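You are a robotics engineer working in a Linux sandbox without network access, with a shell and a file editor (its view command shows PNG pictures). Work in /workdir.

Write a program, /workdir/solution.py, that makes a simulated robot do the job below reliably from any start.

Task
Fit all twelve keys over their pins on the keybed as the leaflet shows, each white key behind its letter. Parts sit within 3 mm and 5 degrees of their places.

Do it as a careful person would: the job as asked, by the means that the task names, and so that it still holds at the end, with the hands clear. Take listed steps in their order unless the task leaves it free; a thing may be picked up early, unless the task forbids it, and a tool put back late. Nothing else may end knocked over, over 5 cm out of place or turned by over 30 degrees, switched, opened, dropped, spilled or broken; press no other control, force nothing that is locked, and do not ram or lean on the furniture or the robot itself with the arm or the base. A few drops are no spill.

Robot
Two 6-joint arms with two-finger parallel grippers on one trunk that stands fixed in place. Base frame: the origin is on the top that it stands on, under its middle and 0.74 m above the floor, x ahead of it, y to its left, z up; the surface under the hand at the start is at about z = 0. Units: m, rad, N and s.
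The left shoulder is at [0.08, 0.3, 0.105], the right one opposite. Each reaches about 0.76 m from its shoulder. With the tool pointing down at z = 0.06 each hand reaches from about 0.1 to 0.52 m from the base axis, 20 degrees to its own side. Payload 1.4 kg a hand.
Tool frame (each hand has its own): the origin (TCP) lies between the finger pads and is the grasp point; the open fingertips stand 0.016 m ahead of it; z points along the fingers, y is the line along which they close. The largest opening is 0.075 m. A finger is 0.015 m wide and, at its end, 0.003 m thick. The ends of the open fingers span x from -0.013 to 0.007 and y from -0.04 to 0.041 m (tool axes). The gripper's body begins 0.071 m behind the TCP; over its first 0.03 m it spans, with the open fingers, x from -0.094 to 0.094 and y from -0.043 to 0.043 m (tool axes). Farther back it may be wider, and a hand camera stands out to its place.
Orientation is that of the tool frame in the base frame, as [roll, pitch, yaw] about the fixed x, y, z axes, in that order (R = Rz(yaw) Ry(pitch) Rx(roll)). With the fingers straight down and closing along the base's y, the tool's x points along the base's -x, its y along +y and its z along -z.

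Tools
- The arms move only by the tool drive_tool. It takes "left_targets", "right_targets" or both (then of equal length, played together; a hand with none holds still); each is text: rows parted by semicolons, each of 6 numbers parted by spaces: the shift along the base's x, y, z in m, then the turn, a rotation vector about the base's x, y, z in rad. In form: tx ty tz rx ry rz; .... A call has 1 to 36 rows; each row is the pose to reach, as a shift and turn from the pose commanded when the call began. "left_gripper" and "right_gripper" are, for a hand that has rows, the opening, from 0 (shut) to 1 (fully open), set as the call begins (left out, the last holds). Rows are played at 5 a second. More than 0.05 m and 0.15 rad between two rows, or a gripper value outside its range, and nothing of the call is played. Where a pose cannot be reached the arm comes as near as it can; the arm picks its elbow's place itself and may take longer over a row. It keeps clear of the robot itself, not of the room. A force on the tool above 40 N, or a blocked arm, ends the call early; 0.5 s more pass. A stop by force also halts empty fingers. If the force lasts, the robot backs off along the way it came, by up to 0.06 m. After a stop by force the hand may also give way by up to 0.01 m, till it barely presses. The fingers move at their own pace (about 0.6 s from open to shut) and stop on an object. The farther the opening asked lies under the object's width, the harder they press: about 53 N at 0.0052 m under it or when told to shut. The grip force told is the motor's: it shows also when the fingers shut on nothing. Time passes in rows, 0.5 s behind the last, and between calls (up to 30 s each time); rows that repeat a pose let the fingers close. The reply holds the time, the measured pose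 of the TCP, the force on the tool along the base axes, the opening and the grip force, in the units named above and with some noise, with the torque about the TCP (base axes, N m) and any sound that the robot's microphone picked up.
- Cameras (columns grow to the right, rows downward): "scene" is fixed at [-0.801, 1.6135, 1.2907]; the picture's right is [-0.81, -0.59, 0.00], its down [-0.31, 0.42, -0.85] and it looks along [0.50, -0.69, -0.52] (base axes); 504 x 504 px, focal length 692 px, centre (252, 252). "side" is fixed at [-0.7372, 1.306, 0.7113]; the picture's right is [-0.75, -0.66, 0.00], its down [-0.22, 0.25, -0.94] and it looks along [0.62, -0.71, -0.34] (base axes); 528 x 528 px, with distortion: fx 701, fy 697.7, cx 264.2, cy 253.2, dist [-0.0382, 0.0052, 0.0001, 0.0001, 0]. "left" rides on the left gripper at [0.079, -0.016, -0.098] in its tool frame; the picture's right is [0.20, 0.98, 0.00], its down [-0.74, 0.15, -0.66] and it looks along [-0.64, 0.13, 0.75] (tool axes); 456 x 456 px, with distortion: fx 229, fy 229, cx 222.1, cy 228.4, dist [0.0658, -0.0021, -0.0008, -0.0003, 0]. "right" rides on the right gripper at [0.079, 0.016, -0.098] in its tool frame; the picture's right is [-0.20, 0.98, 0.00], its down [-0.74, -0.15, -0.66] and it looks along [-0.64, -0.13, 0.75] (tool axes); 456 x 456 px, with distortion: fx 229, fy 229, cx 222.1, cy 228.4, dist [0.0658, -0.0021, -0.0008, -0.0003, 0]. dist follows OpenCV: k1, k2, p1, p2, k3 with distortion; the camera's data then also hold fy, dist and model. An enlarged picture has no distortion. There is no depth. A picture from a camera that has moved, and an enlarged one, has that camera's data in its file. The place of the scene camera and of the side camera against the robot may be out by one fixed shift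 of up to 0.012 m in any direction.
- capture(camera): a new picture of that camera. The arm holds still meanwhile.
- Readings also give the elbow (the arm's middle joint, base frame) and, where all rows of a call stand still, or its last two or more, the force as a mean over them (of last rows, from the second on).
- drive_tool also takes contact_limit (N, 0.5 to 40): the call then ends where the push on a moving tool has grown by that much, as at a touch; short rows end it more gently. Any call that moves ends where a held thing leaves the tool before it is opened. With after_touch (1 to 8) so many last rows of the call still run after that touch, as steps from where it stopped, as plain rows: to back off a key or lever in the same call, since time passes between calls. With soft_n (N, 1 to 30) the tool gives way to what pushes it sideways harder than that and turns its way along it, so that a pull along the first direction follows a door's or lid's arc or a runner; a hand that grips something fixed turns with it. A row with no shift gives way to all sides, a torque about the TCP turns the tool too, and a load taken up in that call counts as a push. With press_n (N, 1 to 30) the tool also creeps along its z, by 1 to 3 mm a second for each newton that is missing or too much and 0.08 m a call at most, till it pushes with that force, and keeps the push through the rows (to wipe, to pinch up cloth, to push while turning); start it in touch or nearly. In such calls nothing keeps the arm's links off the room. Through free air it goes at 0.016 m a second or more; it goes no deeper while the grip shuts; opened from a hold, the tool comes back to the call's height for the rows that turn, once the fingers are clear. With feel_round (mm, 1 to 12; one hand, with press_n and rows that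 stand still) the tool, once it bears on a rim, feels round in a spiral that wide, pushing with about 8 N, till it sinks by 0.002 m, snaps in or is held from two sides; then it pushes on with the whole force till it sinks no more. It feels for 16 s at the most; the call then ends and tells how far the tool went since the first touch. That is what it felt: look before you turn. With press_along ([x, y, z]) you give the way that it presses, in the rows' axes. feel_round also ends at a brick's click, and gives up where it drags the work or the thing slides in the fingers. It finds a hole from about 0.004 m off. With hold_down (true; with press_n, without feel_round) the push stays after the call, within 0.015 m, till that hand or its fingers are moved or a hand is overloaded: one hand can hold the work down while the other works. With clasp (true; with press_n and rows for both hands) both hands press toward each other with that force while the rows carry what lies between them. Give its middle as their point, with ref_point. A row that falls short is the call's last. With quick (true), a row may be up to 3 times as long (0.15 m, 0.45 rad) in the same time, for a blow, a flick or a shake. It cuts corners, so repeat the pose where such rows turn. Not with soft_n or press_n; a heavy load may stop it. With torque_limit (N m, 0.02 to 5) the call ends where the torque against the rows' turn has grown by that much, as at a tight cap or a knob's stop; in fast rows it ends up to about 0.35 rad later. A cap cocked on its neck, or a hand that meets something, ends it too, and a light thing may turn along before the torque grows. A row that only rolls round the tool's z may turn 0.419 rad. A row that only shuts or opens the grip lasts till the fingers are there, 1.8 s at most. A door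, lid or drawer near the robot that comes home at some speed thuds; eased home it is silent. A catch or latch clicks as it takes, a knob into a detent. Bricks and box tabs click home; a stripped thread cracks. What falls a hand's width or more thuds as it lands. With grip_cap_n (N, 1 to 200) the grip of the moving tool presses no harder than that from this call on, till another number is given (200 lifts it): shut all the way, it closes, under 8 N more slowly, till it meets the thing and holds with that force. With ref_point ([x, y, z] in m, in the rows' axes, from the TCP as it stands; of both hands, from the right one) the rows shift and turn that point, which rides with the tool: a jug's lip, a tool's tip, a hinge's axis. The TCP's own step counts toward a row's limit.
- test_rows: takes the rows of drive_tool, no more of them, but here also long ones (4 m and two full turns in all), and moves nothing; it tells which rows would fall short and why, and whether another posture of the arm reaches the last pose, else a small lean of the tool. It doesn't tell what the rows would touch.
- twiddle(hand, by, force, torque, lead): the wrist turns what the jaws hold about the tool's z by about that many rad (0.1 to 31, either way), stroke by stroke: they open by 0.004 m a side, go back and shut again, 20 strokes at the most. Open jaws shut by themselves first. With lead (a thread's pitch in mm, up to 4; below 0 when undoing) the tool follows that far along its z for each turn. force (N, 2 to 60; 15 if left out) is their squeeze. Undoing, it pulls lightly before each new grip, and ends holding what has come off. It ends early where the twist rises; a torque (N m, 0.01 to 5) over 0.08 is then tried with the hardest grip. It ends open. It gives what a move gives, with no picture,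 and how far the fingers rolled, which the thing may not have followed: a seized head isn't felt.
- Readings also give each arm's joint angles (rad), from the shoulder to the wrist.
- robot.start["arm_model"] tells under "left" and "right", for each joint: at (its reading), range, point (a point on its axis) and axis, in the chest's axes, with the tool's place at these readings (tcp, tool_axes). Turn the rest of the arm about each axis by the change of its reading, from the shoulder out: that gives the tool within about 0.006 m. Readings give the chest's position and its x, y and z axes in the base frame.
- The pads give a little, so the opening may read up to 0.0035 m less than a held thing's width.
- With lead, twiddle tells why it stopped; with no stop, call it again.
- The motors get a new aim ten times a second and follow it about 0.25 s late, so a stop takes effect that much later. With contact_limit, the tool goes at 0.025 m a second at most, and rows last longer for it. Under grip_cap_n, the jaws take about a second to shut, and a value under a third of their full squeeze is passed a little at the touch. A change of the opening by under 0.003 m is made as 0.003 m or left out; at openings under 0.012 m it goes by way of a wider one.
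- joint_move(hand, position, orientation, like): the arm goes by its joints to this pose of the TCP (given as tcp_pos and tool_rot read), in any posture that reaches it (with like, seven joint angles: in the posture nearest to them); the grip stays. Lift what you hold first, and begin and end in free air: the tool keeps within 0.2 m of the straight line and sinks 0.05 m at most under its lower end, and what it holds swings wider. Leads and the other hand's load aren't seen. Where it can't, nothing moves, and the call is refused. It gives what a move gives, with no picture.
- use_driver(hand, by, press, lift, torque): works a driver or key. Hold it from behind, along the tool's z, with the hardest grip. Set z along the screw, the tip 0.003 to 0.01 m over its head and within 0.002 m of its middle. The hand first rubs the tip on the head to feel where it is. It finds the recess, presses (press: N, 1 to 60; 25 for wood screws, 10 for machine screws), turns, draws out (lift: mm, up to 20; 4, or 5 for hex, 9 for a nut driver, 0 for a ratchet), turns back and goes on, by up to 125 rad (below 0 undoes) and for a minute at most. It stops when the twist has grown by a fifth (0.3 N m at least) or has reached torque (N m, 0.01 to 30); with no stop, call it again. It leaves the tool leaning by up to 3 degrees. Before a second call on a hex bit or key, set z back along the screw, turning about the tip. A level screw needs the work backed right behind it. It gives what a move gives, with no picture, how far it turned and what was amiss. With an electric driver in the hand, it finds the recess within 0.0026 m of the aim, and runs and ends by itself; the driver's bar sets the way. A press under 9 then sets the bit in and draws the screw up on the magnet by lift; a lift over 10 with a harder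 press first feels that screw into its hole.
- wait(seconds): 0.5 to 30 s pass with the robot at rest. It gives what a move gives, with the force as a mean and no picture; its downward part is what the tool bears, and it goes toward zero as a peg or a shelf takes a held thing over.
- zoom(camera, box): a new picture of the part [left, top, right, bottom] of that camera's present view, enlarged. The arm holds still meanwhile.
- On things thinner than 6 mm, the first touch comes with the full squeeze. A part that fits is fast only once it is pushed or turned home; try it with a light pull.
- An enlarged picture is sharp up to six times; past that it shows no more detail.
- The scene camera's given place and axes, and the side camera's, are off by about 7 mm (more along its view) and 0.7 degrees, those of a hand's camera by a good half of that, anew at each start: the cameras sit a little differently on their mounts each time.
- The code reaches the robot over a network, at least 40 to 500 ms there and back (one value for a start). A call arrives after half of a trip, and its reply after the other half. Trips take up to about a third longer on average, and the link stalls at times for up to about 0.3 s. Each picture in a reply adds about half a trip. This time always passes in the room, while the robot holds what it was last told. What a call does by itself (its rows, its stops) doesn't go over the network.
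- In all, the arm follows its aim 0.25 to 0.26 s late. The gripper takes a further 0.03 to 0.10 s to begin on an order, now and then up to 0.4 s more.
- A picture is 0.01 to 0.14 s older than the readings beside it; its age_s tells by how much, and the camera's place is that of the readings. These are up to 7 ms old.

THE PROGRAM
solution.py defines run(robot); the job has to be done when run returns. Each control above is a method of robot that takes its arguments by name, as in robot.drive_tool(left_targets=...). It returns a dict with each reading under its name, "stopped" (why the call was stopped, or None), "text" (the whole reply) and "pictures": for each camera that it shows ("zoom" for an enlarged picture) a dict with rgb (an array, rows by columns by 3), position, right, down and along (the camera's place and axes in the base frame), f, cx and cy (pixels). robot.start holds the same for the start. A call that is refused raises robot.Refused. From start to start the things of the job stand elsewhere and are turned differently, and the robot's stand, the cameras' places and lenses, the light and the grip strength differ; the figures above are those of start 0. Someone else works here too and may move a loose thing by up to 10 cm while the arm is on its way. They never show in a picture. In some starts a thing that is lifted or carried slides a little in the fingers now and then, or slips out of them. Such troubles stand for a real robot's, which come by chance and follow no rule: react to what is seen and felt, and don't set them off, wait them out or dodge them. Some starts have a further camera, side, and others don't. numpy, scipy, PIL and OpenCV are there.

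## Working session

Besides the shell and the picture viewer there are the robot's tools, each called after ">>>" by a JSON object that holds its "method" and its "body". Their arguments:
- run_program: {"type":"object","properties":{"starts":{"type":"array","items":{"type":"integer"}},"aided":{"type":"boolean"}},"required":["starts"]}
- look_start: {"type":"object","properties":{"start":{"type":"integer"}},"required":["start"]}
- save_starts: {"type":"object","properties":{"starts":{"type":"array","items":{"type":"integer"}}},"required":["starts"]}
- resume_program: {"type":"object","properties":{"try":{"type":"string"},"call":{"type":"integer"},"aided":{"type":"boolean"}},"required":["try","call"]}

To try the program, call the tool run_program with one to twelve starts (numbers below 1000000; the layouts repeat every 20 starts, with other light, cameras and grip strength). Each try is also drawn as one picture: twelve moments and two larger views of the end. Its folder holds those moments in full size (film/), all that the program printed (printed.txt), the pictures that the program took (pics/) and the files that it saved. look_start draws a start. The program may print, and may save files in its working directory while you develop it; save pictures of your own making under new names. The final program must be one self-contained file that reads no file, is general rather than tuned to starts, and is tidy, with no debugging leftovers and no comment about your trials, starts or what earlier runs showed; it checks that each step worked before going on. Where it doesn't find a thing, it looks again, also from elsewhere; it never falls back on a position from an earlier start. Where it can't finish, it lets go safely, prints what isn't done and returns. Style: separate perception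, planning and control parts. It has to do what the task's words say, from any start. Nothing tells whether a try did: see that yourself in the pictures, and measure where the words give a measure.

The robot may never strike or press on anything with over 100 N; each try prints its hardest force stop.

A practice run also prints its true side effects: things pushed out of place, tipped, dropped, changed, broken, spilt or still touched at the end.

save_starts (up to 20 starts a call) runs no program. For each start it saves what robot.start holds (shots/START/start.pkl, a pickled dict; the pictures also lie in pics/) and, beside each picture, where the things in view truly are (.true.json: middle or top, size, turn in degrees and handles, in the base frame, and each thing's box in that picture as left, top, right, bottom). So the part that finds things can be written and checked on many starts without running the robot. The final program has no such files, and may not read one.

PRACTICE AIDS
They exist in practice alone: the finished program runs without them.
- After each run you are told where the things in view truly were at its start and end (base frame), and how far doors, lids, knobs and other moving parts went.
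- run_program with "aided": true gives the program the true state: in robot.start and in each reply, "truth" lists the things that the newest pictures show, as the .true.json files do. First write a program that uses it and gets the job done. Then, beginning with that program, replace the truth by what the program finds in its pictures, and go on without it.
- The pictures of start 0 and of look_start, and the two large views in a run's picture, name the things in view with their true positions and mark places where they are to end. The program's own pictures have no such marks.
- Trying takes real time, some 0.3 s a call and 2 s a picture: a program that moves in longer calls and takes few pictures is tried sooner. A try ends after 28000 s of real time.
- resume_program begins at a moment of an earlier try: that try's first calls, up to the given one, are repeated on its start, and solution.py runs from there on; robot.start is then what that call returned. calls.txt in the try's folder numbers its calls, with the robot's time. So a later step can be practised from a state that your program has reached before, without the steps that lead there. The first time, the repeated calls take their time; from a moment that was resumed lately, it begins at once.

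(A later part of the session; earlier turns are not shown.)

```bash
cd /workdir; cat src/c_plan.py
```

```text
# ======================================================================================================================
# Planning
# ======================================================================================================================

LOOSE_HEIGHT = KEY_SHAPES[BLACK].size[2]
HEADROOM = 10.0
JOINT_RESERVE = 0.08
STOPOVER_ROOM = 24.0
RELEASE_PLAY = 8.0
PITCHES = (8, 14, 2, 20, 26, 32)


class Setback(Exception):
    """A step didn't work out."""


@dataclass(frozen=True)
class Grasp:
    """A way to hold a key that has this face toward the hand.

    The fingertips reach over it by the bite at a station along it, and lean away from the camera by the pitch in
    degrees. The camera is over the key's front, unless reversed. Before they shut, the fingers have this much play.
    """
    kind: str
    face: int
    station: float
    bite: float
    pitch: float = 0.0
    reverse: bool = False
    play: float = 20.0

    @cached_property
    def section(self):
        """The bounds of the key's blocks at the station, with the face turned up."""
        blocks = KEY_SHAPES[self.kind].corners.reshape(-1, 8, 3)
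        blocks = blocks[(blocks[:, :, 0].min(1) < self.station) & (self.station < blocks[:, :, 0].max(1))]
        corners = apply(rolled(self.face), blocks.reshape(-1, 3))
        return np.array([corners.min(0), corners.max(0)])

    @property
    def width(self):
        return np.ptp(self.section[:, 1])

    @cached_property
    def tool(self):
        """The tool's pose in the key's frame."""
        spot = (self.station, self.section[:, 1].mean(), self.section[1, 2] - self.bite)
        return (rolled(-self.face) @ pose(spot, (0, 0, np.pi * self.reverse)) @ pose(turn=(0, -self.pitch * DEG, 0))
                @ POINTING_DOWN @ pose((-FINGER[2, 0], 0, -FINGERTIP)))

    def squared(self, in_tool):
        """Where a key that stood between the fingers at this pose is once they have shut on it."""
        frame = in_tool @ rolled(-self.face)
        along, across = unit(frame[:3, 0] * (1, 0, 1)), np.array([0, np.sign(frame[1, 1]), 0])
        origin = frame[:3, 3] * (1, 0, 1) - across * self.section[:, 1].mean()
        return pose(origin, np.c_[along, across, np.cross(along, across)]) @ rolled(self.face)


def hand_points(least, most):
    """Points on the leading side of the hand, in the tool's frame, as it opens from one width to another."""
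    fingers = [(x, side * y, FINGERTIP - back - (x < -5)) for back, side in product((0, 10, 22), (1, -1))
               for x in np.linspace(FINGER[2, 0], FINGER[4, 0] - back, 3)
               for y in np.linspace(least / 2 + 0.5, most / 2 + 4 + 0.18 * back, 5)]
    return np.vstack([fingers, PALM])


def release_room(scene, tool, opening):
    """How far an open hand at this pose is above the things that lie round the place of its key."""
    return room(scene.resting(), apply(tool, hand_points(opening, opening))).min()


def with_room(scene, key, grasp):
    """The grasp with as much play as the things round the key leave the fingers; None if there is too little."""
    tool, bodies = key.pose @ grasp.tool, [key] + [body for body in scene.resting() if not is_buried(body, [key])]
    for play in (20, 14, 9):
        if room(bodies, apply(tool, hand_points(grasp.width + 1, grasp.width + play)), tool[:3, 2]).min() > 1.5:
            return replace(grasp, play=play)
    return None


def lift_needed(scene, tool, carried=None):
    """How far a tool must be raised for the hand, and a key (kind, pose in the tool) in it, to clear all nearby."""
    points = hand_points(30, 30)[::2]
    if carried:
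        kind, in_tool = carried
        points = np.vstack([points, apply(in_tool, KEY_SHAPES[kind].edge[::12])])
    points = apply(tool, points)
    floor = np.full(len(points), LOOSE_HEIGHT)
    for body in scene.resting():
        corners = apply(flat(0, 0, -heading(body.pose)) @ body.pose, body.shape.corners)
        local = apply(flat(0, 0, -heading(body.pose)), points)
        near = ((local > corners.min(0) - 25) & (local < corners.max(0) + 25))[:, :2].all(1)
        floor[near] = np.maximum(floor[near], corners[:, 2].max())
    return max(0.0, (floor + HEADROOM - points[:, 2]).max())


def backed_off(scene, tool):
    """The tool's pose, drawn back along the fingers till they clear all nearby."""
    return tool @ pose((0, 0, lift_needed(scene, tool) / tool[2, 2]))


def route(scene, calibration, start, goal, carried):
    """Tool poses along a straight line, turning as the joints would, and raised where something is in the way."""
    ends = [calibration.angles(end) for end in (start, goal)]
    if ends[0] is None or ends[1] is None:
        raise Setback("a place is out of reach")
    turn = np.abs((ends[1] - ends[0])[[0, 5]]).sum() / 2 + np.linalg.norm(difference(goal, start)[3:]) / 2
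    count = 1 + int(max(np.linalg.norm(goal[:3, 3] - start[:3, 3]) / 20, turn / 0.08))
    path = [pose(between(start, goal, share)[:3, 3], calibration.tool(ends[0] + share * (ends[1] - ends[0]))[:3, :3])
            for share in np.linspace(0, 1, count + 1)]
    lifts = [lift_needed(scene, tool, carried) for tool in path]
    return [raised(tool, max(lifts[max(0, index - 1):index + 2])) for index, tool in enumerate(path)]


def ease(calibration, tool):
    """The least distance of the joints from their ends at this pose of the tool."""
    return calibration.chain.margin(calibration.angles(tool))


def carrying_ease(scene, calibration, kind, frame, in_tool):
    """The same for holding a key at this pose, and above it."""
    tool = frame @ inverse(in_tool)
    below = ease(calibration, tool)
    if below < 0:
        return below
    return min(below, ease(calibration, raised(tool, lift_needed(scene, tool, (kind, in_tool)))))


def viewpoint(calibration, spot, swing=0.0):
    """A pose within the arm's reach from which its camera looks down on a spot, turned aside by the swing."""
    outward = spot[:2] - calibration.chain.points[0, :2]
    yaw = np.clip(np.arctan2(outward[1], outward[0]) + swing, -1.7, 1.7)
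    for short, pitch in product(sorted(range(-100, 400, 20), key=lambda short: (short < 0, abs(short))), (6, 14, 22)):
        tool = flat(*spot[:2] - short * unit(outward), yaw, 110) @ pose(turn=(0, -pitch * DEG, 0)) @ POINTING_DOWN
        if ease(calibration, tool) > JOINT_RESERVE:
            return tool
    raise Setback("a place can't be looked at")


def room_at(scene, key, frames):
    """For each of these poses, how far a key's middle line would be from anything else on the board."""
    spines = np.array([apply(frame, key.shape.spine(16)) for frame in frames])
    return scene.ground.clearance(scene.resting(key), spines).min(1)


def centred_rest(key):
    """The pose in which a key lies along x on the board, with its middle over the origin."""
    rest = key.shape.rest(key.face)
    return pose(-apply(rest, key.shape.centre) * (1, 1, 0)) @ rest


def stopovers(scene, key):
    """Poses in which a key can lie on the bare board round the keybed, the roomiest and straightest first."""
    rest = centred_rest(key)
    places = np.array(list(product(range(-170, 91, 10), range(-280, 281, 10), np.arange(-90, 91, 15) * DEG)))
    frames = [scene.keybed.pose @ flat(*place) @ rest for place in places]
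    rooms = room_at(scene, key, frames)
    merits = np.minimum(rooms, STOPOVER_ROOM + 10) - np.abs(places[:, 2]) - np.abs(places[:, 1]) / 100
    return [frames[index] for index in np.argsort(-merits) if rooms[index] > STOPOVER_ROOM]


def place_to_put_down(scene, calibration, key, in_tool):
    """A stopover that an arm can reach with the key that it holds."""
    for frame in stopovers(scene, key):
        if carrying_ease(scene, calibration, key.kind, frame, in_tool) > JOINT_RESERVE:
            return frame
    raise Setback("there is no free place to put the key down")


def sidestep(scene, seat):
    """How far to aim beside a white key's place, to keep off the neighbour that is already there."""
    whites = [key.seat for key in scene.keys if key.seat and BLACK not in (key.kind, seat.kind)]
    gaps = [seat.pose[1, 3] - other.pose[1, 3] for other in whites]
    return 0.4 * sum(np.sign(gap) for gap in gaps if abs(gap) < 25)


@dataclass
class Transfer:
    """One hand takes a key and brings it to its seat, to a stopover, or to where the other hand takes it over."""
    side: str
    grasp: Grasp
    goal: np.ndarray
    is_stopover: bool = False
    taker: "Transfer" = None


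class Planner:
    """Finds the next transfer of a key on its way to a seat."""

    def __init__(self, scene, calibrations, key, seat):
        self.scene, self.calibrations, self.key, self.seat = scene, calibrations, key, seat

    def ease(self, transfer, frame):
        return carrying_ease(self.scene, self.calibrations[transfer.side], self.key.kind, frame,
                             inverse(transfer.grasp.tool))

    def insertions(self):
        """The key is gripped as deep as lets it go well down its pins before the fingers meet its neighbours."""
        kind, place = self.key.kind, self.scene.place_of(self.seat)
        others = Scene()
        others.keybed, others.keys = self.scene.keybed, [key for key in self.scene.keys if key.seat]
        for station in STATIONS[kind]:
            level = Grasp(kind, 0, station, 0)
            depth = release_room(others, place @ level.tool, level.width + RELEASE_PLAY)
            if depth > -1:
                return [Transfer(side, Grasp(kind, 0, station, np.clip(depth + 1.5, 5, 10), pitch), place)
                        for pitch, side in product(PITCHES[:4], self.calibrations)]
        return []

    def handovers(self):
        """Each hand leans in from its own side, so that the second one gets the key by the next face toward its top."""
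        kind, face, found = self.key.kind, self.key.face, []
        for (giver, taker), x, pitch in product(permutations(self.calibrations), (280, 340), PITCHES[:4]):
            turn = 1 if giver == "left" else -1
            if face != -turn % 4:
                goal = pose((x, 0, 90)) @ rolled(face - turn / 2) @ pose(-self.key.shape.centre)
                taking = Transfer(taker, Grasp(kind, (face - turn) % 4, STATIONS[kind][0], 9, 8), goal)
                if self.ease(taking, goal) > JOINT_RESERVE:
                    found.append(Transfer(giver, Grasp(kind, face, STATIONS[kind][-1], 8, pitch), goal, taker=taking))
        return found

    def begun(self, transfer, start):
        """The transfer with its grasp fitted to the key at this pose, and how easy that is; None if it can't be."""
        value = self.ease(transfer, start)
        grasp = value > JOINT_RESERVE and with_room(self.scene, replace(self.key, pose=start), transfer.grasp)
        return (replace(transfer, grasp=grasp), value) if grasp else None

    def easiest(self, endings, start):
        """Of transfers, each with its ease at its goal, the first that is easy from this start, else the easiest."""
        options = [(begun[0], min(begun[1], value, 2 * JOINT_RESERVE)) for transfer, value in endings
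                   if (begun := self.begun(transfer, start))]
        return max(options, key=lambda option: option[1])[0] if options else None

    def next_transfer(self):
        key = self.key
        endings = [(transfer, value) for transfer in (self.handovers() if key.face else self.insertions())
                   if (value := self.ease(transfer, transfer.goal)) > JOINT_RESERVE]
        if direct := self.easiest(endings, key.pose):
            return direct
        places = stopovers(self.scene, key)
        places = places[:60] + places[60::len(places) // 200 + 1]
        useful = cache(lambda index: self.easiest(endings, places[index]) is not None)
        for bite, station, reverse, pitch, side in product(
                (10, 7, 5), STATIONS[key.kind], (False, True), PITCHES, self.calibrations):
            grasp = Grasp(key.kind, key.face, station, bite, pitch, reverse)
            if begun := self.begun(Transfer(side, grasp, None, is_stopover=True), key.pose):
                for index, place in enumerate(places):
                    if useful(index) and self.begun(begun[0], place):
                        return replace(begun[0], goal=place)
        raise Setback("no hand can bring the key to its seat")
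```

```bash
cd /workdir; cat src/d_control.py
```

```text
# ======================================================================================================================
# Control
# ======================================================================================================================

TOUCH = 28.0
EMPTY_GRIP = 6.0
HOVER = 23.0


class Arm:
    """An arm with its gripper and its camera. Poses of the tool are its true ones, as far as they are known."""

    def __init__(self, robot, side, scene):
        self.robot, self.side, self.scene, self.load = robot, side, scene, None
        self.chain = Chain(robot.start, side)
        self.read(robot.start)
        self.command = self.reading
        shot = robot.start["pictures"][side]
        self.nominal_mount = inverse(self.reading) @ self.camera_reading(shot)
        self.gain = Picture(shot).gain
        self.mount, self.mount_fit = find_mount(Picture(shot), self.opening, self.nominal_mount)
        self.calibration = Calibration(self.chain, self.mount)

    @staticmethod
    def camera_reading(shot):
        return pose(np.array(shot["position"]) * 1000, nearest_rotation([shot["right"], shot["down"], shot["along"]]))

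    @property
    def angles(self):
        return self.chain.solve(self.reading)

    @property
    def tool(self):
        return self.calibration.tool(self.angles)

    @property
    def carried(self):
        """The held key's kind and its pose in the tool's frame."""
        return self.load and (self.load.kind, self.mount @ self.load.pose)

    def tool_for(self, frame):
        """The pose of the tool that puts the held key at this one."""
        return frame @ inverse(self.carried[1])

    def order(self, control, **options):
        try:
            return control(**options)
        except self.robot.Refused as refusal:
            raise Setback(f"a call was refused ({refusal})") from refusal

    def read(self, reply):
        turn = Rotation.from_euler("xyz", reply[f"{self.side}_tool_rot"]).as_matrix()
        self.reading = pose(np.array(reply[f"{self.side}_tcp_pos"]) * 1000, turn)
        self.opening = reply[f"{self.side}_opening"] * 1000

    def capture(self):
        shot = self.order(self.robot.capture, camera=self.side)["pictures"][self.side]
        self.reading = self.camera_reading(shot) @ inverse(self.nominal_mount)
        picture = Picture(shot, self.gain)
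        self.gain = picture.gain
        return picture

    def look(self, focus=(), templates=()):
        picture = self.capture()
        picture.hide_gripper(self.mount, self.opening)
        return self.scene.update(picture, self.calibration, self.angles, self.load, focus, templates)

    def look_at_fingers(self):
        """Try for a better estimate of the camera's place on the tool."""
        mount, fit = find_mount(self.capture(), self.opening, self.nominal_mount)
        if fit > self.mount_fit:
            self.mount, self.mount_fit, self.calibration = mount, fit, Calibration(self.chain, mount)

    def play(self, readings, opening=None, **options):
        """Drive through poses given as the arm reads them, and return whether it got to the end unhindered."""
        rows = [difference(reading, self.command) / (1000, 1000, 1000, 1, 1, 1) for reading in readings]
        options[f"{self.side}_targets"] = "; ".join(" ".join(f"{value:.5f}" for value in row) for row in rows)
        if opening is not None:
            options[f"{self.side}_gripper"] = opening / FULL_OPENING
        reply = self.order(self.robot.drive_tool, **options)
        self.read(reply)
        through = not reply["stopped"] and not any("out of reach" in name for name in reply)
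        self.command = between(readings[-1], self.reading, 0.4) if through else self.reading
        if self.load and (self.opening < EMPTY_GRIP or "left the" in str(reply["stopped"])):
            self.scene.lose(self.unload())
            raise Setback("the key has slipped from the fingers")
        return through

    def follow(self, path, stride=30.0, opening=None, **options):
        """Move the tool through these poses, by at most the stride in a row."""
        readings = [self.command]
        for tool in path:
            angles = self.calibration.angles(tool)
            if angles is None:
                raise Setback("a place is out of reach")
            start, goal = readings[-1], self.chain.forward(angles)[0]
            step = difference(goal, start)
            count = 1 + int(max(np.linalg.norm(step[:3]) / stride, np.linalg.norm(step[3:]) / 0.13))
            readings += [between(start, goal, (row + 1) / count) for row in range(count)]
        readings = readings[1:] + readings[-1:]
        return all(self.play(part, opening, **options) for part in np.array_split(readings, 1 + len(readings) // 34))

    def rise(self, height):
        self.follow([raised(self.tool, height)], 8.0)

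    def lower(self, goal, stride=4.0):
        """Move gently to a pose nearby, and stop at a touch."""
        return self.follow([goal], stride, contact_limit=TOUCH)

    def withdraw(self):
        """Take the empty hand back the way its fingers point, till it is clear."""
        self.follow([backed_off(self.scene, self.tool)], 8.0)

    def travel(self, goal, opening=None):
        """Go up clear of everything, and over to the goal or as near above it as is clear."""
        lift = lift_needed(self.scene, self.tool, self.carried)
        if lift > 3:
            self.rise(lift)
        path = route(self.scene, self.calibration, self.tool, goal, self.carried)[1:]
        if not self.follow(path, opening=None if self.load else opening):
            raise Setback(f"the {self.side} arm didn't get through")

    def park(self):
        """Go to a place in front of the arm's own shoulder, out of the other arm's way."""
        place = pose(self.chain.points[0] * (1, 1.1, 0) + (250, 0, 125)) @ POINTING_DOWN
        if np.linalg.norm(self.tool[:3, 3] - place[:3, 3]) > 40:
            self.travel(place)

    def set_fingers(self, opening):
        self.play([self.command] * 4, opening)

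    def unload(self):
        """Count the held key as loose from now on, at the place where the fingers have it."""
        key = self.load
        key.pose, key.slack, key.held, self.load = self.tool @ self.carried[1], ON_BOARD, False, None
        return key

    def release(self, play):
        key = self.unload()
        self.set_fingers(self.opening + play)
        return key

    def reach_round(self, key, grasp, certainty=0.85):
        """Bring the open fingers round a key by sight. At least one picture must show it with this certainty."""
        self.travel(backed_off(self.scene, key.pose @ grasp.tool), grasp.width + grasp.play)
        certain = False
        for attempt in range(7):
            before, seen = key.centre, self.look([key])
            certain |= seen.confirms(key, certainty)
            goal = key.pose @ grasp.tool
            miss = np.abs(to_twist(inverse(goal) @ self.tool))
            arrived = (miss[:3] < (2.5, min(2.5, grasp.play / 5), 1.2 + 0.3 * attempt)).all()
            if key not in self.scene.keys or np.linalg.norm(key.centre - before) > 15:
                raise Setback("the key isn't where it was")
            if not seen.confirms(key, certainty - 0.25) or (arrived and not certain):
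                self.scene.lose(key)
                raise Setback("the key doesn't look as expected")
            if miss[0] > 6 or miss[1] > grasp.play / 4 or np.linalg.norm(miss[3:]) > 3 * DEG:
                self.follow([backed_off(self.scene, self.tool), backed_off(self.scene, goal)], 8.0)
            elif arrived:
                return
            elif not self.lower(goal, 5.0):
                raise Setback("the fingers met something beside the key")
        raise Setback("the hand doesn't settle at the key")

    def grip(self, key, grasp):
        in_tool = grasp.squared(inverse(self.tool) @ key.pose)
        self.set_fingers(0)
        if not -4.5 < self.opening - grasp.width < 2.5:
            self.set_fingers(grasp.width + grasp.play)
            self.withdraw()
            self.scene.lose(key)
            raise Setback("the fingers didn't shut on the key")
        key.pose, key.slack, key.held, self.load = inverse(self.mount) @ in_tool, IN_FINGERS, True, key

    def pick(self, key, grasp):
        self.reach_round(key, grasp)
        self.grip(key, grasp)
        self.rise(lift_needed(self.scene, self.tool, self.carried))
        self.sight_load()

    def watch_load(self):
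        """Look at the held key in the open, where enough of it is seen to tell whether it has slid."""
        key, seen = self.load, self.look([self.load])
        if seen.confirms(key):
            if key.slack is IN_FINGERS or np.abs(hole_errors(key.kind, seen.poses[key], key.pose)).max() > 0.6:
                key.pose, key.slack = seen.poses[key], GRIPPED
        return seen

    def sight_load(self, in_the_open=True, landmark=None):
        """The held key's pose by a new picture, which must also show the landmark if one is given."""
        seen = self.watch_load() if in_the_open else self.look()
        if seen.denies(self.load) or (in_the_open and not seen.confirms(self.load)):
            raise Setback("the key isn't in the fingers as it was")
        if landmark and not seen.confirms(landmark):
            raise Setback("the keybed doesn't look as expected")
        return seen.camera @ self.load.pose

    def lay_down(self, place):
        self.travel(self.tool_for(place))
        self.watch_load()
        if room_at(self.scene, self.load, [place])[0] < STOPOVER_ROOM / 2:
            raise Setback("the place for the key isn't free")
        self.lower(self.tool_for(raised(place, -1.5)))
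        key = self.release(16)
        key.pose = flat(*key.centre[:2], heading(key.pose)) @ centred_rest(key)
        self.withdraw()
        if not self.look([key]).confirms(key, 0.8):
            self.scene.lose(key)

    def put_away(self):
        self.load.slack = IN_FINGERS
        self.lay_down(place_to_put_down(self.scene, self.calibration, self.load, self.carried[1]))

    def align(self, place, height, frame):
        """Bring the held key by sight from where it was last seen to this height over a place; tell where it gets."""
        goal = raised(place, height)
        for turn in range(5):
            errors = hole_errors(self.load.kind, frame, goal)
            near = (np.abs(errors) < np.array([1.1, 0.8, 2.2]) + 0.1 * turn).all()
            if near or (turn > 1 and errors[:, 2].max() < -3):
                break
            tool = self.tool_for(goal)
            self.follow([raised(tool, 4)] * int(errors[:, 2].mean() > -3) + [tool], 3.0, contact_limit=TOUCH)
            frame = self.sight_load(height >= HOVER, self.scene.keybed)
        return frame

    def insert(self, seat):
        """Lower the held key till both pins are in it, and let it go."""
        place, keybed = self.scene.place_of(seat), self.scene.keybed
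        self.travel(self.tool_for(place))
        for shift in (0, 0, 1.5, -1.5):
            aim = place @ pose((shift, sidestep(self.scene, seat), 0))
            frame = self.align(aim, HOVER, self.sight_load(True, keybed))
            frame = self.align(aim, PIN_LENGTH + 3, frame)
            if height_over(seat.kind, frame, place) < PIN_LENGTH + 7:
                seated = self.tool_for(aim)
                clear = max(0.0, -release_room(self.scene, seated, self.opening + RELEASE_PLAY))
                self.lower(raised(seated, clear - 2), 2.5)
                frame = self.sight_load(False, keybed)
            if height_over(seat.kind, frame, place) < PIN_LENGTH - 2:
                key = self.release(RELEASE_PLAY)
                key.pose, key.slack, key.seat = place, ON_PINS, seat
                return self.rise(lift_needed(self.scene, self.tool))
            self.rise(HOVER + 8 - height_over(seat.kind, frame, place))
            self.load.slack = IN_FINGERS
        raise Setback("the key doesn't go over its pins")

    def press(self, key):
        """Push a key down its pins with the shut fingertips."""
        tool = key.pose @ Grasp(key.kind, 0, STATIONS[key.kind][0], 3, PITCHES[0]).tool
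        self.travel(tool, 0)
        self.look()
        self.lower(tool, 2.5)
        self.rise(lift_needed(self.scene, self.tool))

    def hand_over(self, goal, taker, grasp):
        """Hold the key at the goal for the other arm to take it."""
        self.travel(self.tool_for(goal))
        offered = Body(self.load.kind, self.sight_load(), OFFERED, face=grasp.face)
        self.scene.keys.append(offered)
        try:
            taker.reach_round(offered, grasp, 0.65)
            taker.grip(offered, grasp)
        except Setback:
            taker.withdraw()
            self.scene.drop(offered)
            raise
        self.scene.drop(self.release(20))
        self.follow([self.tool @ pose((0, 0, -45))], 8.0)
        self.park()
        taker.sight_load()
```

```bash
cd /workdir; cat src/e_job.py src/z_debug.py exp/e9.py
```

```text
# ======================================================================================================================
# The job
# ======================================================================================================================

SIDES = {"left": 1, "right": -1}


class Job:
    def __init__(self, robot):
        self.scene = Scene()
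        self.arms = {side: Arm(robot, side, self.scene) for side in SIDES}

    def call(self, side):
        """The arm of this side, with the other one out of its way."""
        for arm in self.arms.values():
            if arm.side != side:
                arm.park()
        return self.arms[side]

    def nearest_side(self, spot):
        return min(self.arms, key=lambda side: np.linalg.norm(self.arms[side].chain.points[0, :2] - spot[:2]))

    def beside_keybed(self, x, y):
        return apply(self.scene.keybed.pose, (x, y, 0))[:2]

    def go_and_see(self, side, spot, swing=0.0):
        """Take an arm to where its camera looks at a spot. A swing above 0 turns it toward its own side."""
        arm = self.call(side)
        arm.travel(viewpoint(arm.calibration, np.array(spot, float), SIDES[side] * swing), opening=0)
        return arm

    def check_mounts(self):
        """Where the fingers' outline isn't clear in the first picture, see them against other backgrounds."""
        for (side, arm), spot in product(self.arms.items(), ((260, 200), (320, 100), (400, 300))):
            if arm.mount_fit < 0.45:
                self.call(side).travel(viewpoint(arm.calibration, np.array(spot) * (1, SIDES[side])))
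                arm.look_at_fingers()

    def anchor(self, side):
        """Calibrate an arm by finding the keybed and seeing it from several places."""
        sign, calibration = SIDES[side], self.arms[side].calibration
        spots = [self.beside_keybed(-50, 0)] if self.scene.keybed else []
        for spot in spots + list(product((320, 260, 400), sign * np.array([70, 0, 150, -70]))):
            self.go_and_see(side, spot, 0.3).look()
            if calibration.anchored:
                for x, y, swing in ((-40, 50, -0.2), (-90, 90, 0.4), (-100, 170, 0.0)):
                    self.go_and_see(side, self.beside_keybed(x, sign * y), swing).look()
            if calibration.anchored:
                return
        raise Setback(f"the {side} camera doesn't find the keybed")

    def survey(self):
        """Have each hand look over the keys on its side of the keybed."""
        for side, sign in SIDES.items():
            for x in (-150, -70, 10, 90):
                if not self.arms[side].calibration.anchored:
                    self.anchor(side)
                self.go_and_see(side, self.beside_keybed(x, sign * 240)).look(templates=STANDING)

    def search(self, kind, views, templates):
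        """Take these (spot, swing) views till one more key of this kind is found."""
        missing = self.scene.missing(kind)
        for spot, swing in views:
            if not missing or self.scene.missing(kind) < missing:
                break
            self.go_and_see(self.nearest_side(spot), spot, swing).look(templates=templates)

    def get_ready(self):
        """Put right what a setback has left: a doubted calibration, a key still in a hand, a key lost from sight."""
        for side, arm in self.arms.items():
            if not arm.calibration.anchored:
                self.anchor(side)
            if arm.load:
                self.call(side).put_away()
        while self.scene.last_seen:
            kind, spot = self.scene.last_seen.popitem()
            shifts = ((0, 0), (0, 70), (0, -70), (-70, 0), (70, 0))
            views = [(spot[:2] + shift, swing) for swing, shift in product((0.0, 0.9, -0.9), shifts)]
            self.search(kind, views, STANDING + fallen(kind))

    def find(self, seat):
        """The nearest loose key that belongs on this seat."""
        if not self.scene.loose(seat.kind):
            places = product((0.0, 0.9, -0.9), (240, -240, 130, -130, 350, -350, 0), (-10, -110, 90, -200))
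            views = [(self.beside_keybed(x, y), swing) for swing, y, x in places]
            self.search(seat.kind, views, STANDING + fallen(seat.kind))
        keys = self.scene.loose(seat.kind)
        return min(keys, key=lambda key: np.linalg.norm(key.centre - self.scene.place_of(seat)[:3, 3]), default=None)

    def advance(self, key, seat):
        """Bring a key one transfer nearer to its seat."""
        calibrations = {side: arm.calibration for side, arm in self.arms.items()}
        transfer = Planner(self.scene, calibrations, key, seat).next_transfer()
        arm = self.call(transfer.side)
        arm.pick(key, transfer.grasp)
        if transfer.taker:
            arm.hand_over(transfer.goal, self.arms[transfer.taker.side], transfer.taker.grasp)
        elif transfer.is_stopover:
            arm.lay_down(transfer.goal)
        else:
            arm.insert(seat)
            if not is_home(arm.look([key]), key):
                self.verify(key)

    def views_of(self, keys, spot):
        """Matches of keys on the keybed, as one hand after the other sees them from aside."""
        for swing, side in product((-0.5, 0.1), SIDES):
            yield self.go_and_see(side, spot, swing).look(keys)

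    def verify(self, key, may_press=True):
        """Look closely at a key that may not be home. Press it if it is just high; count it as loose if it is off."""
        views = []
        for seen in self.views_of([key], key.centre):
            if is_home(seen, key):
                return
            if seen.shows(key):
                views.append(seen)
        if not views:
            raise Setback("the key can't be seen")
        seen = max(views, key=lambda seen: seen.support[key])
        errors = np.abs(hole_errors(key.kind, seen.poses[key], key.pose))
        if may_press and seen.confirms(key) and (errors < (2, 2, PIN_LENGTH - 2)).all():
            self.call(self.nearest_side(key.centre)).press(key)
            return self.verify(key, False)
        key.pose, key.slack, key.seat = seen.poses[key], ASKEW, None
        if not seen.confirms(key, 0.8):
            self.scene.lose(key)
        raise Setback("the key doesn't sit on its pins")

    def fill(self, seat):
        for _ in range(10):
            try:
                self.get_ready()
                key = None if self.scene.occupant(seat) else self.find(seat)
                if not key:
                    return
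                self.advance(key, seat)
            except Setback as setback:
                print(f"Key {seat.name}: {setback}.")

    def inspect(self):
        """Look over all keys on the keybed once more, and closely at those that seem to be off."""
        keys = [key for key in self.scene.keys if key.seat]
        views = list(islice(self.views_of(keys, self.scene.keybed.centre), 2))
        for key in keys:
            verdicts = [is_home(seen, key) for seen in views if seen.shows(key)]
            if not verdicts or not all(verdicts):
                with suppress(Setback):
                    self.verify(key)

    def unfilled(self):
        return [seat for seat in SEATS if not self.scene.occupant(seat)]

    def work(self):
        self.check_mounts()
        self.survey()
        for _ in range(2):
            for seat in self.unfilled():
                self.fill(seat)
            self.inspect()
            if not self.unfilled():
                break

    def finish(self):
        """Empty the hands, take them away and tell what is left to do."""
        for side, arm in self.arms.items():
            for _ in range(3):
                with suppress(Setback):
                    if arm.load:
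                        self.call(side).put_away()
                    arm.park()
        missing = ", ".join(seat.name for seat in self.unfilled())
        print(f"Not done: the keys {missing} aren't fitted." if missing else "All twelve keys are fitted.")


def run(robot):
    job = Job(robot)
    try:
        job.work()
    except Exception as error:
        print(f"Stopping early: {error}.")
    job.finish()


# ---- debug ----
import sys, pickle, time, traceback, copy
LOG = []; SAID = []; T0 = [0.0]; NCALL = [0]
def _f(v, n=1): return '(' + ' '.join(f'{x:.{n}f}' for x in np.ravel(v)) + ')'
def _d(t): return _f(np.asarray(t) * [1, 1, 1, 1 / DEG, 1 / DEG, 1 / DEG])
def P(*a): LOG.append(dict(kind='text', text=' '.join(str(x) for x in a), n=NCALL[0]))
_print = print
def print(*a):
    P('PRINT', *a); SAID.append(f'[{NCALL[0]}] ' + ' '.join(map(str, a)))
class Spy:
    def __init__(s, r): s.r = r; s.start = r.start; s.Refused = r.Refused; s.last = None
    def __getattr__(s, name):
        def call(**k):
            NCALL[0] += 1; rep = getattr(s.r, name)(**k); s.last = rep
            if name == 'drive_tool':
                h = 'left' if 'left_targets' in k else 'right'; rows = k[h + '_targets'].split(';')
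                odd = [str(v)[:90] for kk, v in rep.items() if 'reach' in kk or 'sound' in kk or 'hear' in kk]
                P('   drive', h[0], len(rows), _d(np.array(rows[-1].split(), float) * [1000, 1000, 1000, 1, 1, 1]), {kk: v for kk, v in k.items() if 'targets' not in kk} or '', 'F', _f(rep[h + '_wrist_force'], 0), 'op', round(rep[h + '_opening'] * 1000, 1), 't', rep['time_s'], rep['stopped'] or '', odd or '')
            return rep
        return call
_look = Arm.look
def look(s, focus=(), templates=()):
    before = list(s.scene.keys); s0 = s.scene.resting() + [s.load] * bool(s.load); pred = s.tool @ s.mount; t = time.time(); prior = [copy.copy(b) for b in s.scene.resting() + [s.load] * bool(s.load)]; cal = copy.deepcopy(s.calibration)
    m = _look(s, focus, templates); explore = bool(templates)
    shot = s.robot.last['pictures'][s.side]
    bodies = [replace(b, pose=m.poses[b]) for b in m.poses]
    LOG.append(dict(kind='pic', gain=s.gain, n=NCALL[0], side=s.side, shot={**shot, 'rgb': cv2.imencode('.png', np.asarray(shot['rgb']))[1]}, mount=s.mount, op=s.opening, cam=m.camera, angles=s.angles,
                    cal=(cal.state, cal.covariance, cal.last_angles, cal.anchored), truth=s.robot.last.get('truth'), focus=[i for i, b in enumerate(s0) if b in focus], ntemp=len(templates),
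                    prior=[(b.kind, b.pose, b.slack, b.seat and b.seat.name, b.held, b.face) for b in prior], bodies=[(b.kind, b.pose, b.slack, b.seat and b.seat.name, b.held, b.face) for b in bodies]))
    P('  look', s.side[0], '%.1fs' % (time.time() - t), _d(difference(m.camera, pred)), ' '.join('%s%s:%d/%.2f' % ('*' if b.held else '' if b in before or b.kind == 'keybed' else '+', b.kind[:2] + ('^%d' % b.face) * bool(b.face), m.evidence[b], m.support[b]) for b in m.support if m.evidence[b] > 20 and (b.held or b in focus or b not in before or m.support[b] < .7 or explore)),
      ('GONE ' + str([k.kind for k in before if k not in s.scene.keys])) * any(k not in s.scene.keys for k in before),
      '' if s.calibration.anchored else 'UNANCHORED', '' if m.evidence else 'EMPTY', ('hand ' + _d(to_twist(inverse(POINTING_DOWN) @ s.mount @ m.poses[s.load]))) if s.load and s.load in m.poses else '')
    return m
Arm.look = look
_he = hole_errors
_ih = is_home
def is_home(m, k):
    r = _ih(m, k)
    if k in m.support and (not r or sys._getframe(1).f_code.co_name != 'inspect'): e = _he(k.kind, m.poses[k], k.pose); P('    holes off', k.seat.name.replace(' sharp', '#'), _f(-e[0], 2), _f(-e[1], 2), '%d/%d%%' % (m.evidence[k], 100 * m.support[k]), '' if r else 'NOT HOME')
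    return r
_wl = Arm.watch_load
def watch_load(arm):
    before, tight = arm.load.pose, arm.load.slack is GRIPPED; m = _wl(arm); d = _he(arm.load.kind, before, arm.load.pose)
    if np.abs(d).max() > (1.5 if tight else 4.5): print('slid' if tight else 'gripped', arm.load.kind, _f(d))
    return m
Arm.watch_load = watch_load
_sl = Arm.sight_load
def sight_load(arm, *a):
    f = _sl(arm, *a)
    near = min(SEATS, key=lambda x: np.linalg.norm(arm.scene.place_of(x)[:3, 3] - f[:3, 3])); e = -_he(arm.load.kind, f, arm.scene.place_of(near))
    if np.abs(e[:, :2]).max() < 10: P('    at', _f(e[0], 1), _f(e[1], 1))
    return f
Arm.sight_load = sight_load
_nt = Planner.next_transfer
def next_transfer(s):
    t = time.time(); r = _nt(s); g = r.grasp
    P('PLAN %.1fs' % (time.time() - t), r.side, 'face', g.face, 'station', g.station, 'bite %.1f' % g.bite, 'pitch', g.pitch, 'rev' * g.reverse, 'play', g.play, 'stopover' * r.is_stopover, 'handover' * bool(r.taker))
    return r
Planner.next_transfer = next_transfer
def _trace(cls, name):
    f = getattr(cls, name)
    def g(s, *a, **k):
        P(name.upper(), getattr(s, 'side', ''), *[x.side if isinstance(x, Arm) else x.name if isinstance(x, Seat) else x.kind + _f(x.centre, 0) if isinstance(x, Body) else _f(x[:3, 3], 0) if isinstance(x, np.ndarray) and x.ndim == 2 else '' if isinstance(x, (list, Grasp)) else _f(x, 0) if isinstance(x, np.ndarray) else x for x in a]); r = f(s, *a, **k); return r
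    setattr(cls, name, g)
for _n in 'go_and_see anchor fill verify inspect search finish'.split(): _trace(Job, _n)
for _n in 'pick lay_down insert align release press put_away hand_over reach_round'.split(): _trace(Arm, _n)
def _rows(B): return [(b.kind, b.pose, b.slack, b.seat and b.seat.name, b.held, b.face) for b in B]
def snapshot(job):
    LOG.append(dict(kind='snap', n=NCALL[0], bodies=_rows([job.scene.keybed] + job.scene.keys), ground=job.scene.ground.paint.astype(np.uint8),
                    arms={k: copy.deepcopy({**{a: v for a, v in vars(arm).items() if isinstance(v, (np.ndarray, float))}, 'cal': {a: v for a, v in vars(arm.calibration).items() if a != 'chain'}}) for k, arm in job.arms.items()}))
_fill = Job.fill
def fill(s, *a):
    snapshot(s); return _fill(s, *a)
Job.fill = fill
_work = Job.work
def work(s):
    try: _work(s)
    except Exception as x: P(traceback.format_exc()); print("CRASH", repr(x)); raise
Job.work = work
_run = run
def run(robot):
    try: _run(Spy(robot))
    except Exception as x: P(traceback.format_exc()); print("CRASH", repr(x))
    finally:
        pickle.dump(dict(log=LOG, start={k: v for k, v in robot.start.items()}), open('log.pkl', 'wb'))
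        open('log.txt', 'w').write('\n'.join(f"{e['n']:4d} {e['text']}" for e in LOG if e['kind'] == 'text'))
        _print(len(SAID) - 1, 'messages', *[x[:70] for x in SAID[:-1] if 'DROP' not in x][:3 * (len(SAID) < 6)], *SAID[-1:])

# experiment: let go of keys at random moments of the carry, to practise the recovery
_play0 = Arm.play
RNG = [None]
def play(s, readings, opening=None, **o):
    RNG[0] = RNG[0] or np.random.default_rng(int(np.asarray(s.robot.start['pictures']['left']['rgb']).sum()))
    far = np.linalg.norm(readings[-1][:2, 3] - readings[0][:2, 3]) > 40
    if s.load and len(readings) > 3 and RNG[0].random() < (0.3 if far else 0.04):
        i = RNG[0].integers(1, len(readings) - 1)
        _play0(s, readings[:i], **o)
        key = s.load; f = s.tool @ s.carried[1]; print('DROP', key.kind, _f(apply(f, key.shape.centre), 0), 'yaw %.0f' % (heading(f) / DEG)); s.load = None
        _play0(s, readings[i:i + 2], s.opening + 6); s.load = key
        return _play0(s, [s.command] * 4, 0)
    return _play0(s, readings, opening, **o)
Arm.play = play
```

```bash
cd /workdir; cat dev/t27.py; echo ------; cat dev/t28.py; echo -----; cat dev/t14.py | head -50; echo ----; cat dev/ed.py dev/f.sh dev/snap.py; ls runs | tail -30
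```

```text
# newly admitted keys against the truth
exec(open('dev/show.py').read().split("if __name__")[0])
def truths(L):
    """for each look, the true key centres in the program's world frame"""
    kb=[t for t in L['start']['truth'] if t['name']=='keybed frame'][0]; out={}
    for e in L['log']:
        if e['kind']!='pic' or not e['bodies'] or not e['truth']: continue
        W=e['bodies'][0][1]@inverse(flat(kb['centre'][0]*1000,kb['centre'][1]*1000,0,12))
        out[e['n']]=[(t['name'][0]=='b',apply(W,np.array(t['centre'])*1000),t['tilt'],t['yaw']) for t in e['truth'] if 'piano key' in t['name']]
    return out
def err(b,T):
    c=[(np.linalg.norm(b.centre-t[1]),t[2],t[1]) for t in T if t[0]==(b.kind==BLACK)]
    return min(c,key=lambda x:x[0]) if c else (999,0,0)
if __name__=='__main__':
  for r in sys.argv[1:]:
    L=load(r); TT=truths(L); good=[]; bad=[]
    for e in L['log']:
        if e['kind']!='pic' or e['n'] not in TT or e['n']<40: continue
        B=bodies_of(e['bodies']); P0=bodies_of(e['prior'])
        for b in B[1:]:
            if b.loose and not any(p.kind==b.kind and np.linalg.norm(p.centre-b.centre)<12 for p in P0):
                d,tilt,c=err(b,TT[e['n']]); s='%d:%s^%d z%.0f t%d d%.0f'%(e['n'],b.kind[:2],b.face,b.centre[2],tilt,d)
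                if d>4: bad.append(s)
                elif tilt>3: good.append(s)
    print(r,'GOOD',' | '.join(good),'\n   BAD',' | '.join(bad))
------
# crops round the newly admitted (or given-kind) keys of logged looks
exec(open('dev/show.py').read().split("if __name__")[0])
def crop(p,cam,keys,t,allb=()):
    pts=p.project(apply(inverse(cam),np.vstack([apply(cam@b.pose if b.held else b.pose,b.shape.corners) for b in keys]))); pts=pts.clip(0,455)
    c=(pts.min(0)+pts.max(0))/2; h=max(60,np.ptp(pts,axis=0).max()/2+25); k=190/h
    im=cv2.warpAffine((p.rgb*.85).clip(0,255).astype(np.uint8)[:,:,::-1],np.array([[k,0,190-k*c[0]],[0,k,190-k*c[1]]]),(380,380),flags=cv2.INTER_CUBIC)
    B=list(keys)+[b for b in allb if b not in keys]; P=[b.pose if b.held else inverse(cam)@b.pose for b in B]
    o,l,tg,w,_e,cc,_=expected_edges(p,[b.shape for b in B],P,len(keys))
    if len(o):
        q=np.array([apply(P[i],x) for i,x in zip(o,l)]); m=p.find_edges(q,tg,w,cc,2).misses(q)
        for x,r in zip(p.project(q),m): cv2.circle(im,tuple((((x-c)*k+190)*16).astype(int)),22,(0,255,0) if abs(r)<1.1 else (0,0,255),-1,cv2.LINE_AA,4)
    return label(im,t)
if __name__=='__main__':
  ims=[]
  for a in sys.argv[1:]:
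    r,ns=a.split(':'); L=load(r if '_' in r else '018_start'+r)
    for n in ns.split(','):
        e=[x for x in L['log'] if x['kind']=='pic' and x['n']==int(n)][0]; B=bodies_of(e['bodies']); P0=bodies_of(e['prior'])
        new=[b for b in B[1:] if b.loose and not any(p.kind==b.kind and np.linalg.norm(p.centre-b.centre)<12 for p in P0)] or [b for b in B if any(b.kind==P0[i].kind and np.linalg.norm(b.centre-P0[i].centre)<20 for i in e['focus'])]
        ims.append(crop(pic_of(e),e['cam'],new,r+':'+n+' '+' '.join(b.kind[:2]+'^%d'%b.face for b in new),B))
  mont(ims,5)
-----
# redo logged matches from their priors and draw them
exec(open('dev/show.py').read().split("if __name__")[0])
import os
def calib(L,e):
    c=Calibration(Chain(L['start'],e['side']),e['mount']); c.state,c.covariance,c.last_angles,c.anchored=[np.copy(x) for x in e['cal']]; return c
if __name__=='__main__':
  ims=[]
  for a in sys.argv[1:]:
    r,n=a.split(':'); L=load(r); e=[x for x in L['log'] if x['kind']=='pic' and x['n']==int(n)][0]
    B=bodies_of(e['prior']); p=pic_of(e); cam,cov=calib(L,e).predict(e['angles']); m=match(p,cam,cov,B,13)
    print(a,'sd',degs(np.sqrt(np.diag(cov))),degs(difference(m.camera,cam)),' '.join('%s:%d/%.2f%s'%(b.kind[:2],m.evidence[b],m.support[b],degs(to_twist(inverse(b.pose)@m.poses[b]))[[0,1,5]].round(1)) for b in B if m.evidence[b]>20))
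    ims.append(label(draw(p,m.camera,B,m.poses,k=1.35),a))
  mont(ims,3)
----
A,B,C,D,E,Z=['/workdir/src/'+n+'.py' for n in 'a_base b_see c_plan d_control e_job z_debug'.split()]
def sub(path, old, new, count=1):
    s=open(path).read(); assert s.count(old)>=1, (path, old); open(path,'w').write(s.replace(old,new,count))
def span(path, a, b, new):
    s=open(path).read(); i=s.index(a); j=s.index(b,i); open(path,'w').write(s[:i]+new+s[j:])
f () 
{ 
    awk -v a=$2 -v b=$3 '$1+0>=a && $1+0<=b' runs/$1/log.txt | sed "s/{'contact_limit': 28.0}/c/; s/{'[a-z]*_gripper': \([0-9.]\{3,4\}\)[0-9]*}/g\1/; s/ t [0-9.]* / /; s/   */ /g" | cut -c1-170
}
exec(open('/workdir/dev/show.py').read().split("if __name__")[0])
def restore(run,n=10**6):
    L=load(run); s=[e for e in L['log'] if e['kind']=='snap' and e['n']<=n][-1]
    sc=Scene(); B=bodies_of(s['bodies']); sc.keybed=B[0]; sc.keys=B[1:]; C={}
    if isinstance(s['ground'],np.ndarray) and s['ground'].shape==sc.ground.paint.shape: sc.ground.paint=s['ground'].astype(int)
    else:
        for e in L['log']:
            if e['kind']=='pic' and e['n']<=s['n'] and e['bodies']:
                bs=bodies_of(e['bodies']); sc.ground.update(pic_of(e),Match(e['cam'],None,{b:b.pose for b in bs}))
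    for k,a in s['arms'].items():
        C[k]=Calibration(Chain(L['start'],k),a['mount']); vars(C[k]).update(a['cal'])
    return sc,C,s
014_start15
014_start16
014_start20
014_start6
015_start13
015_start14
015_start15
015_start17
015_start18
015_start19
015_start20
015_start21
015_start22
015_start23
015_start24
015_start6
016_start13
016_start22
016_start23
016_start25
016_start40
016_start6
018_start100
018_start101
018_start102
018_start103
018_start104
018_start105
018_start120
018_start25
```

```bash
cd /workdir; cat dev/show.py; python dev/t27.py 018_start25 018_start10{0,1,2,3,4,5} 018_start120; df -h /workdir | tail -1
```

```text
# show.py RUN n1 n2 ... : overlays of logged looks
exec(open('/workdir/dev/lib.py').read())
def load(run):
    return pickle.load(open(f'/workdir/runs/{run}/log.pkl','rb'))
def pic_of(e):
    p=Picture({**e['shot'],'rgb':cv2.imdecode(e['shot']['rgb'],1)},e.get('gain',1.4)); p.hide_gripper(e['mount'],e['op']); return p
def bodies_of(rows): return [Body(k,p,next((x for x in (FIXED,ON_BOARD,ON_PINS,OVER_PINS,IN_FINGERS,GRIPPED,ASKEW,ANYHOW,OFFERED) if np.allclose(x,s)),s),next((x for x in SEATS if x.name==n),None),*h) for k,p,s,n,*h in rows]
if __name__=='__main__':
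    import os
    L=load(sys.argv[1]); E={e['n']:e for e in L['log'] if e['kind']=='pic'}; ims=[]
    k=float(os.environ.get('K',1.3)); box=[int(v) for v in os.environ.get('BOX','0 0 456 310').split()]
    for a in sys.argv[2:]:
        e=E[int(a)]; im=draw(pic_of(e),e['cam'],[] if os.environ.get('RAW') else bodies_of(e['bodies']),k=k,rows=456)
        ims.append(label(im[int(box[1]*k):int(box[3]*k),int(box[0]*k):int(box[2]*k)],a))
    mont(ims,min(len(ims),int(1850/ims[0].shape[1])))
018_start25 GOOD 172:E^2 z9 t180 d1 | 209:E^2 z10 t180 d1 | 310:F^3 z12 t90 d1 | 481:A^0 z22 t9 d1 | 496:A^1 z28 t87 d1 | 605:A^0 z37 t5 d1 | 641:bl^1 z15 t130 d1 | 714:bl^3 z7 t90 d1 | 838:E^2 z9 t180 d1 | 872:E^2 z9 t180 d1 | 971:E^2 z10 t180 d0 | 1004:E^2 z11 t180 d1 | 1017:bl^1 z9 t90 d4 
   BAD 240:E^2 z26 t180 d64 | 265:F^2 z30 t0 d9 | 269:E^1 z30 t0 d25 | 275:bl^0 z16 t0 d17 | 343:bl^0 z16 t0 d15 | 556:A^2 z51 t32 d18 | 714:bl^2 z46 t90 d45 | 750:bl^0 z16 t0 d24 | 762:bl^2 z38 t130 d119 | 825:bl^2 z28 t0 d23 | 825:bl^0 z35 t0 d21 | 834:bl^2 z42 t0 d73 | 855:E^3 z45 t180 d36 | 861:E^3 z37 t180 d43 | 992:bl^1 z2 t90 d5
018_start100 GOOD 54:C^3 z11 t90 d1 | 84:C^3 z24 t89 d1 
   BAD 67:C^1 z32 t89 d9 | 71:C^1 z30 t89 d19 | 103:G^0 z10 t0 d17
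018_start101 GOOD 122:D^1 z36 t76 d1 | 416:bl^3 z21 t90 d2 | 451:bl^3 z7 t90 d1 
   BAD 416:bl^3 z31 t90 d10 | 451:bl^0 z42 t0 d49 | 500:bl^0 z16 t0 d12 | 604:bl^0 z21 t0 d8
018_start102 GOOD 272:A^0 z30 t14 d0 | 663:bl^1 z48 t90 d3 | 729:bl^0 z48 t31 d1 
   BAD 504:bl^3 z46 t0 d46 | 636:bl^0 z37 t0 d8
018_start103 GOOD 224:F^2 z10 t90 d4 | 283:F^1 z9 t90 d2 | 359:A^0 z29 t14 d1 
   BAD 169:G^0 z10 t0 d17 | 229:F^2 z41 t0 d61 | 236:F^2 z47 t0 d66 | 238:bl^0 z16 t0 d16 | 257:F^1 z12 t90 d7
018_start104 GOOD 145:E^1 z10 t90 d2 | 240:F^3 z43 t58 d1 | 271:F^0 z30 t14 d1 | 312:G^0 z38 t23 d1 | 330:E^1 z9 t90 d3 | 342:G^0 z37 t24 d1 | 746:E^1 z9 t90 d3 | 809:E^1 z43 t100 d2 | 950:E^0 z48 t34 d1 | 995:E^0 z49 t33 d1 | 1045:B^1 z35 t89 d1 
   BAD 126:E^1 z14 t90 d5 | 230:F^3 z31 t58 d16 | 429:B^3 z34 t0 d31 | 523:B^3 z32 t0 d48 | 557:bl^2 z18 t0 d81 | 572:bl^2 z3 t0 d85 | 588:bl^2 z38 t0 d80 | 633:B^3 z29 t0 d49 | 675:B^1 z33 t0 d24 | 763:E^2 z18 t180 d8 | 786:E^3 z43 t110 d13 | 1060:B^3 z28 t0 d38
018_start105 GOOD 269:B^3 z9 t90 d1 | 352:bl^1 z46 t90 d3 | 388:bl^3 z32 t94 d1 | 428:bl^3 z32 t95 d2 | 449:bl^3 z31 t94 d1 | 473:bl^3 z33 t94 d2 | 551:bl^3 z7 t90 d2 
   BAD 243:B^3 z10 t90 d6 | 551:bl^3 z13 t90 d8 | 562:bl^2 z34 t90 d33 | 703:bl^3 z48 t52 d4
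018_start120 GOOD 193:F^0 z46 t28 d1 | 229:F^0 z47 t28 d1 | 403:bl^1 z45 t90 d4 
   BAD 522:bl^0 z31 t0 d17 | 583:bl^0 z33 t0 d58
/dev/vda        252G  6.4G   75G   8% /
```

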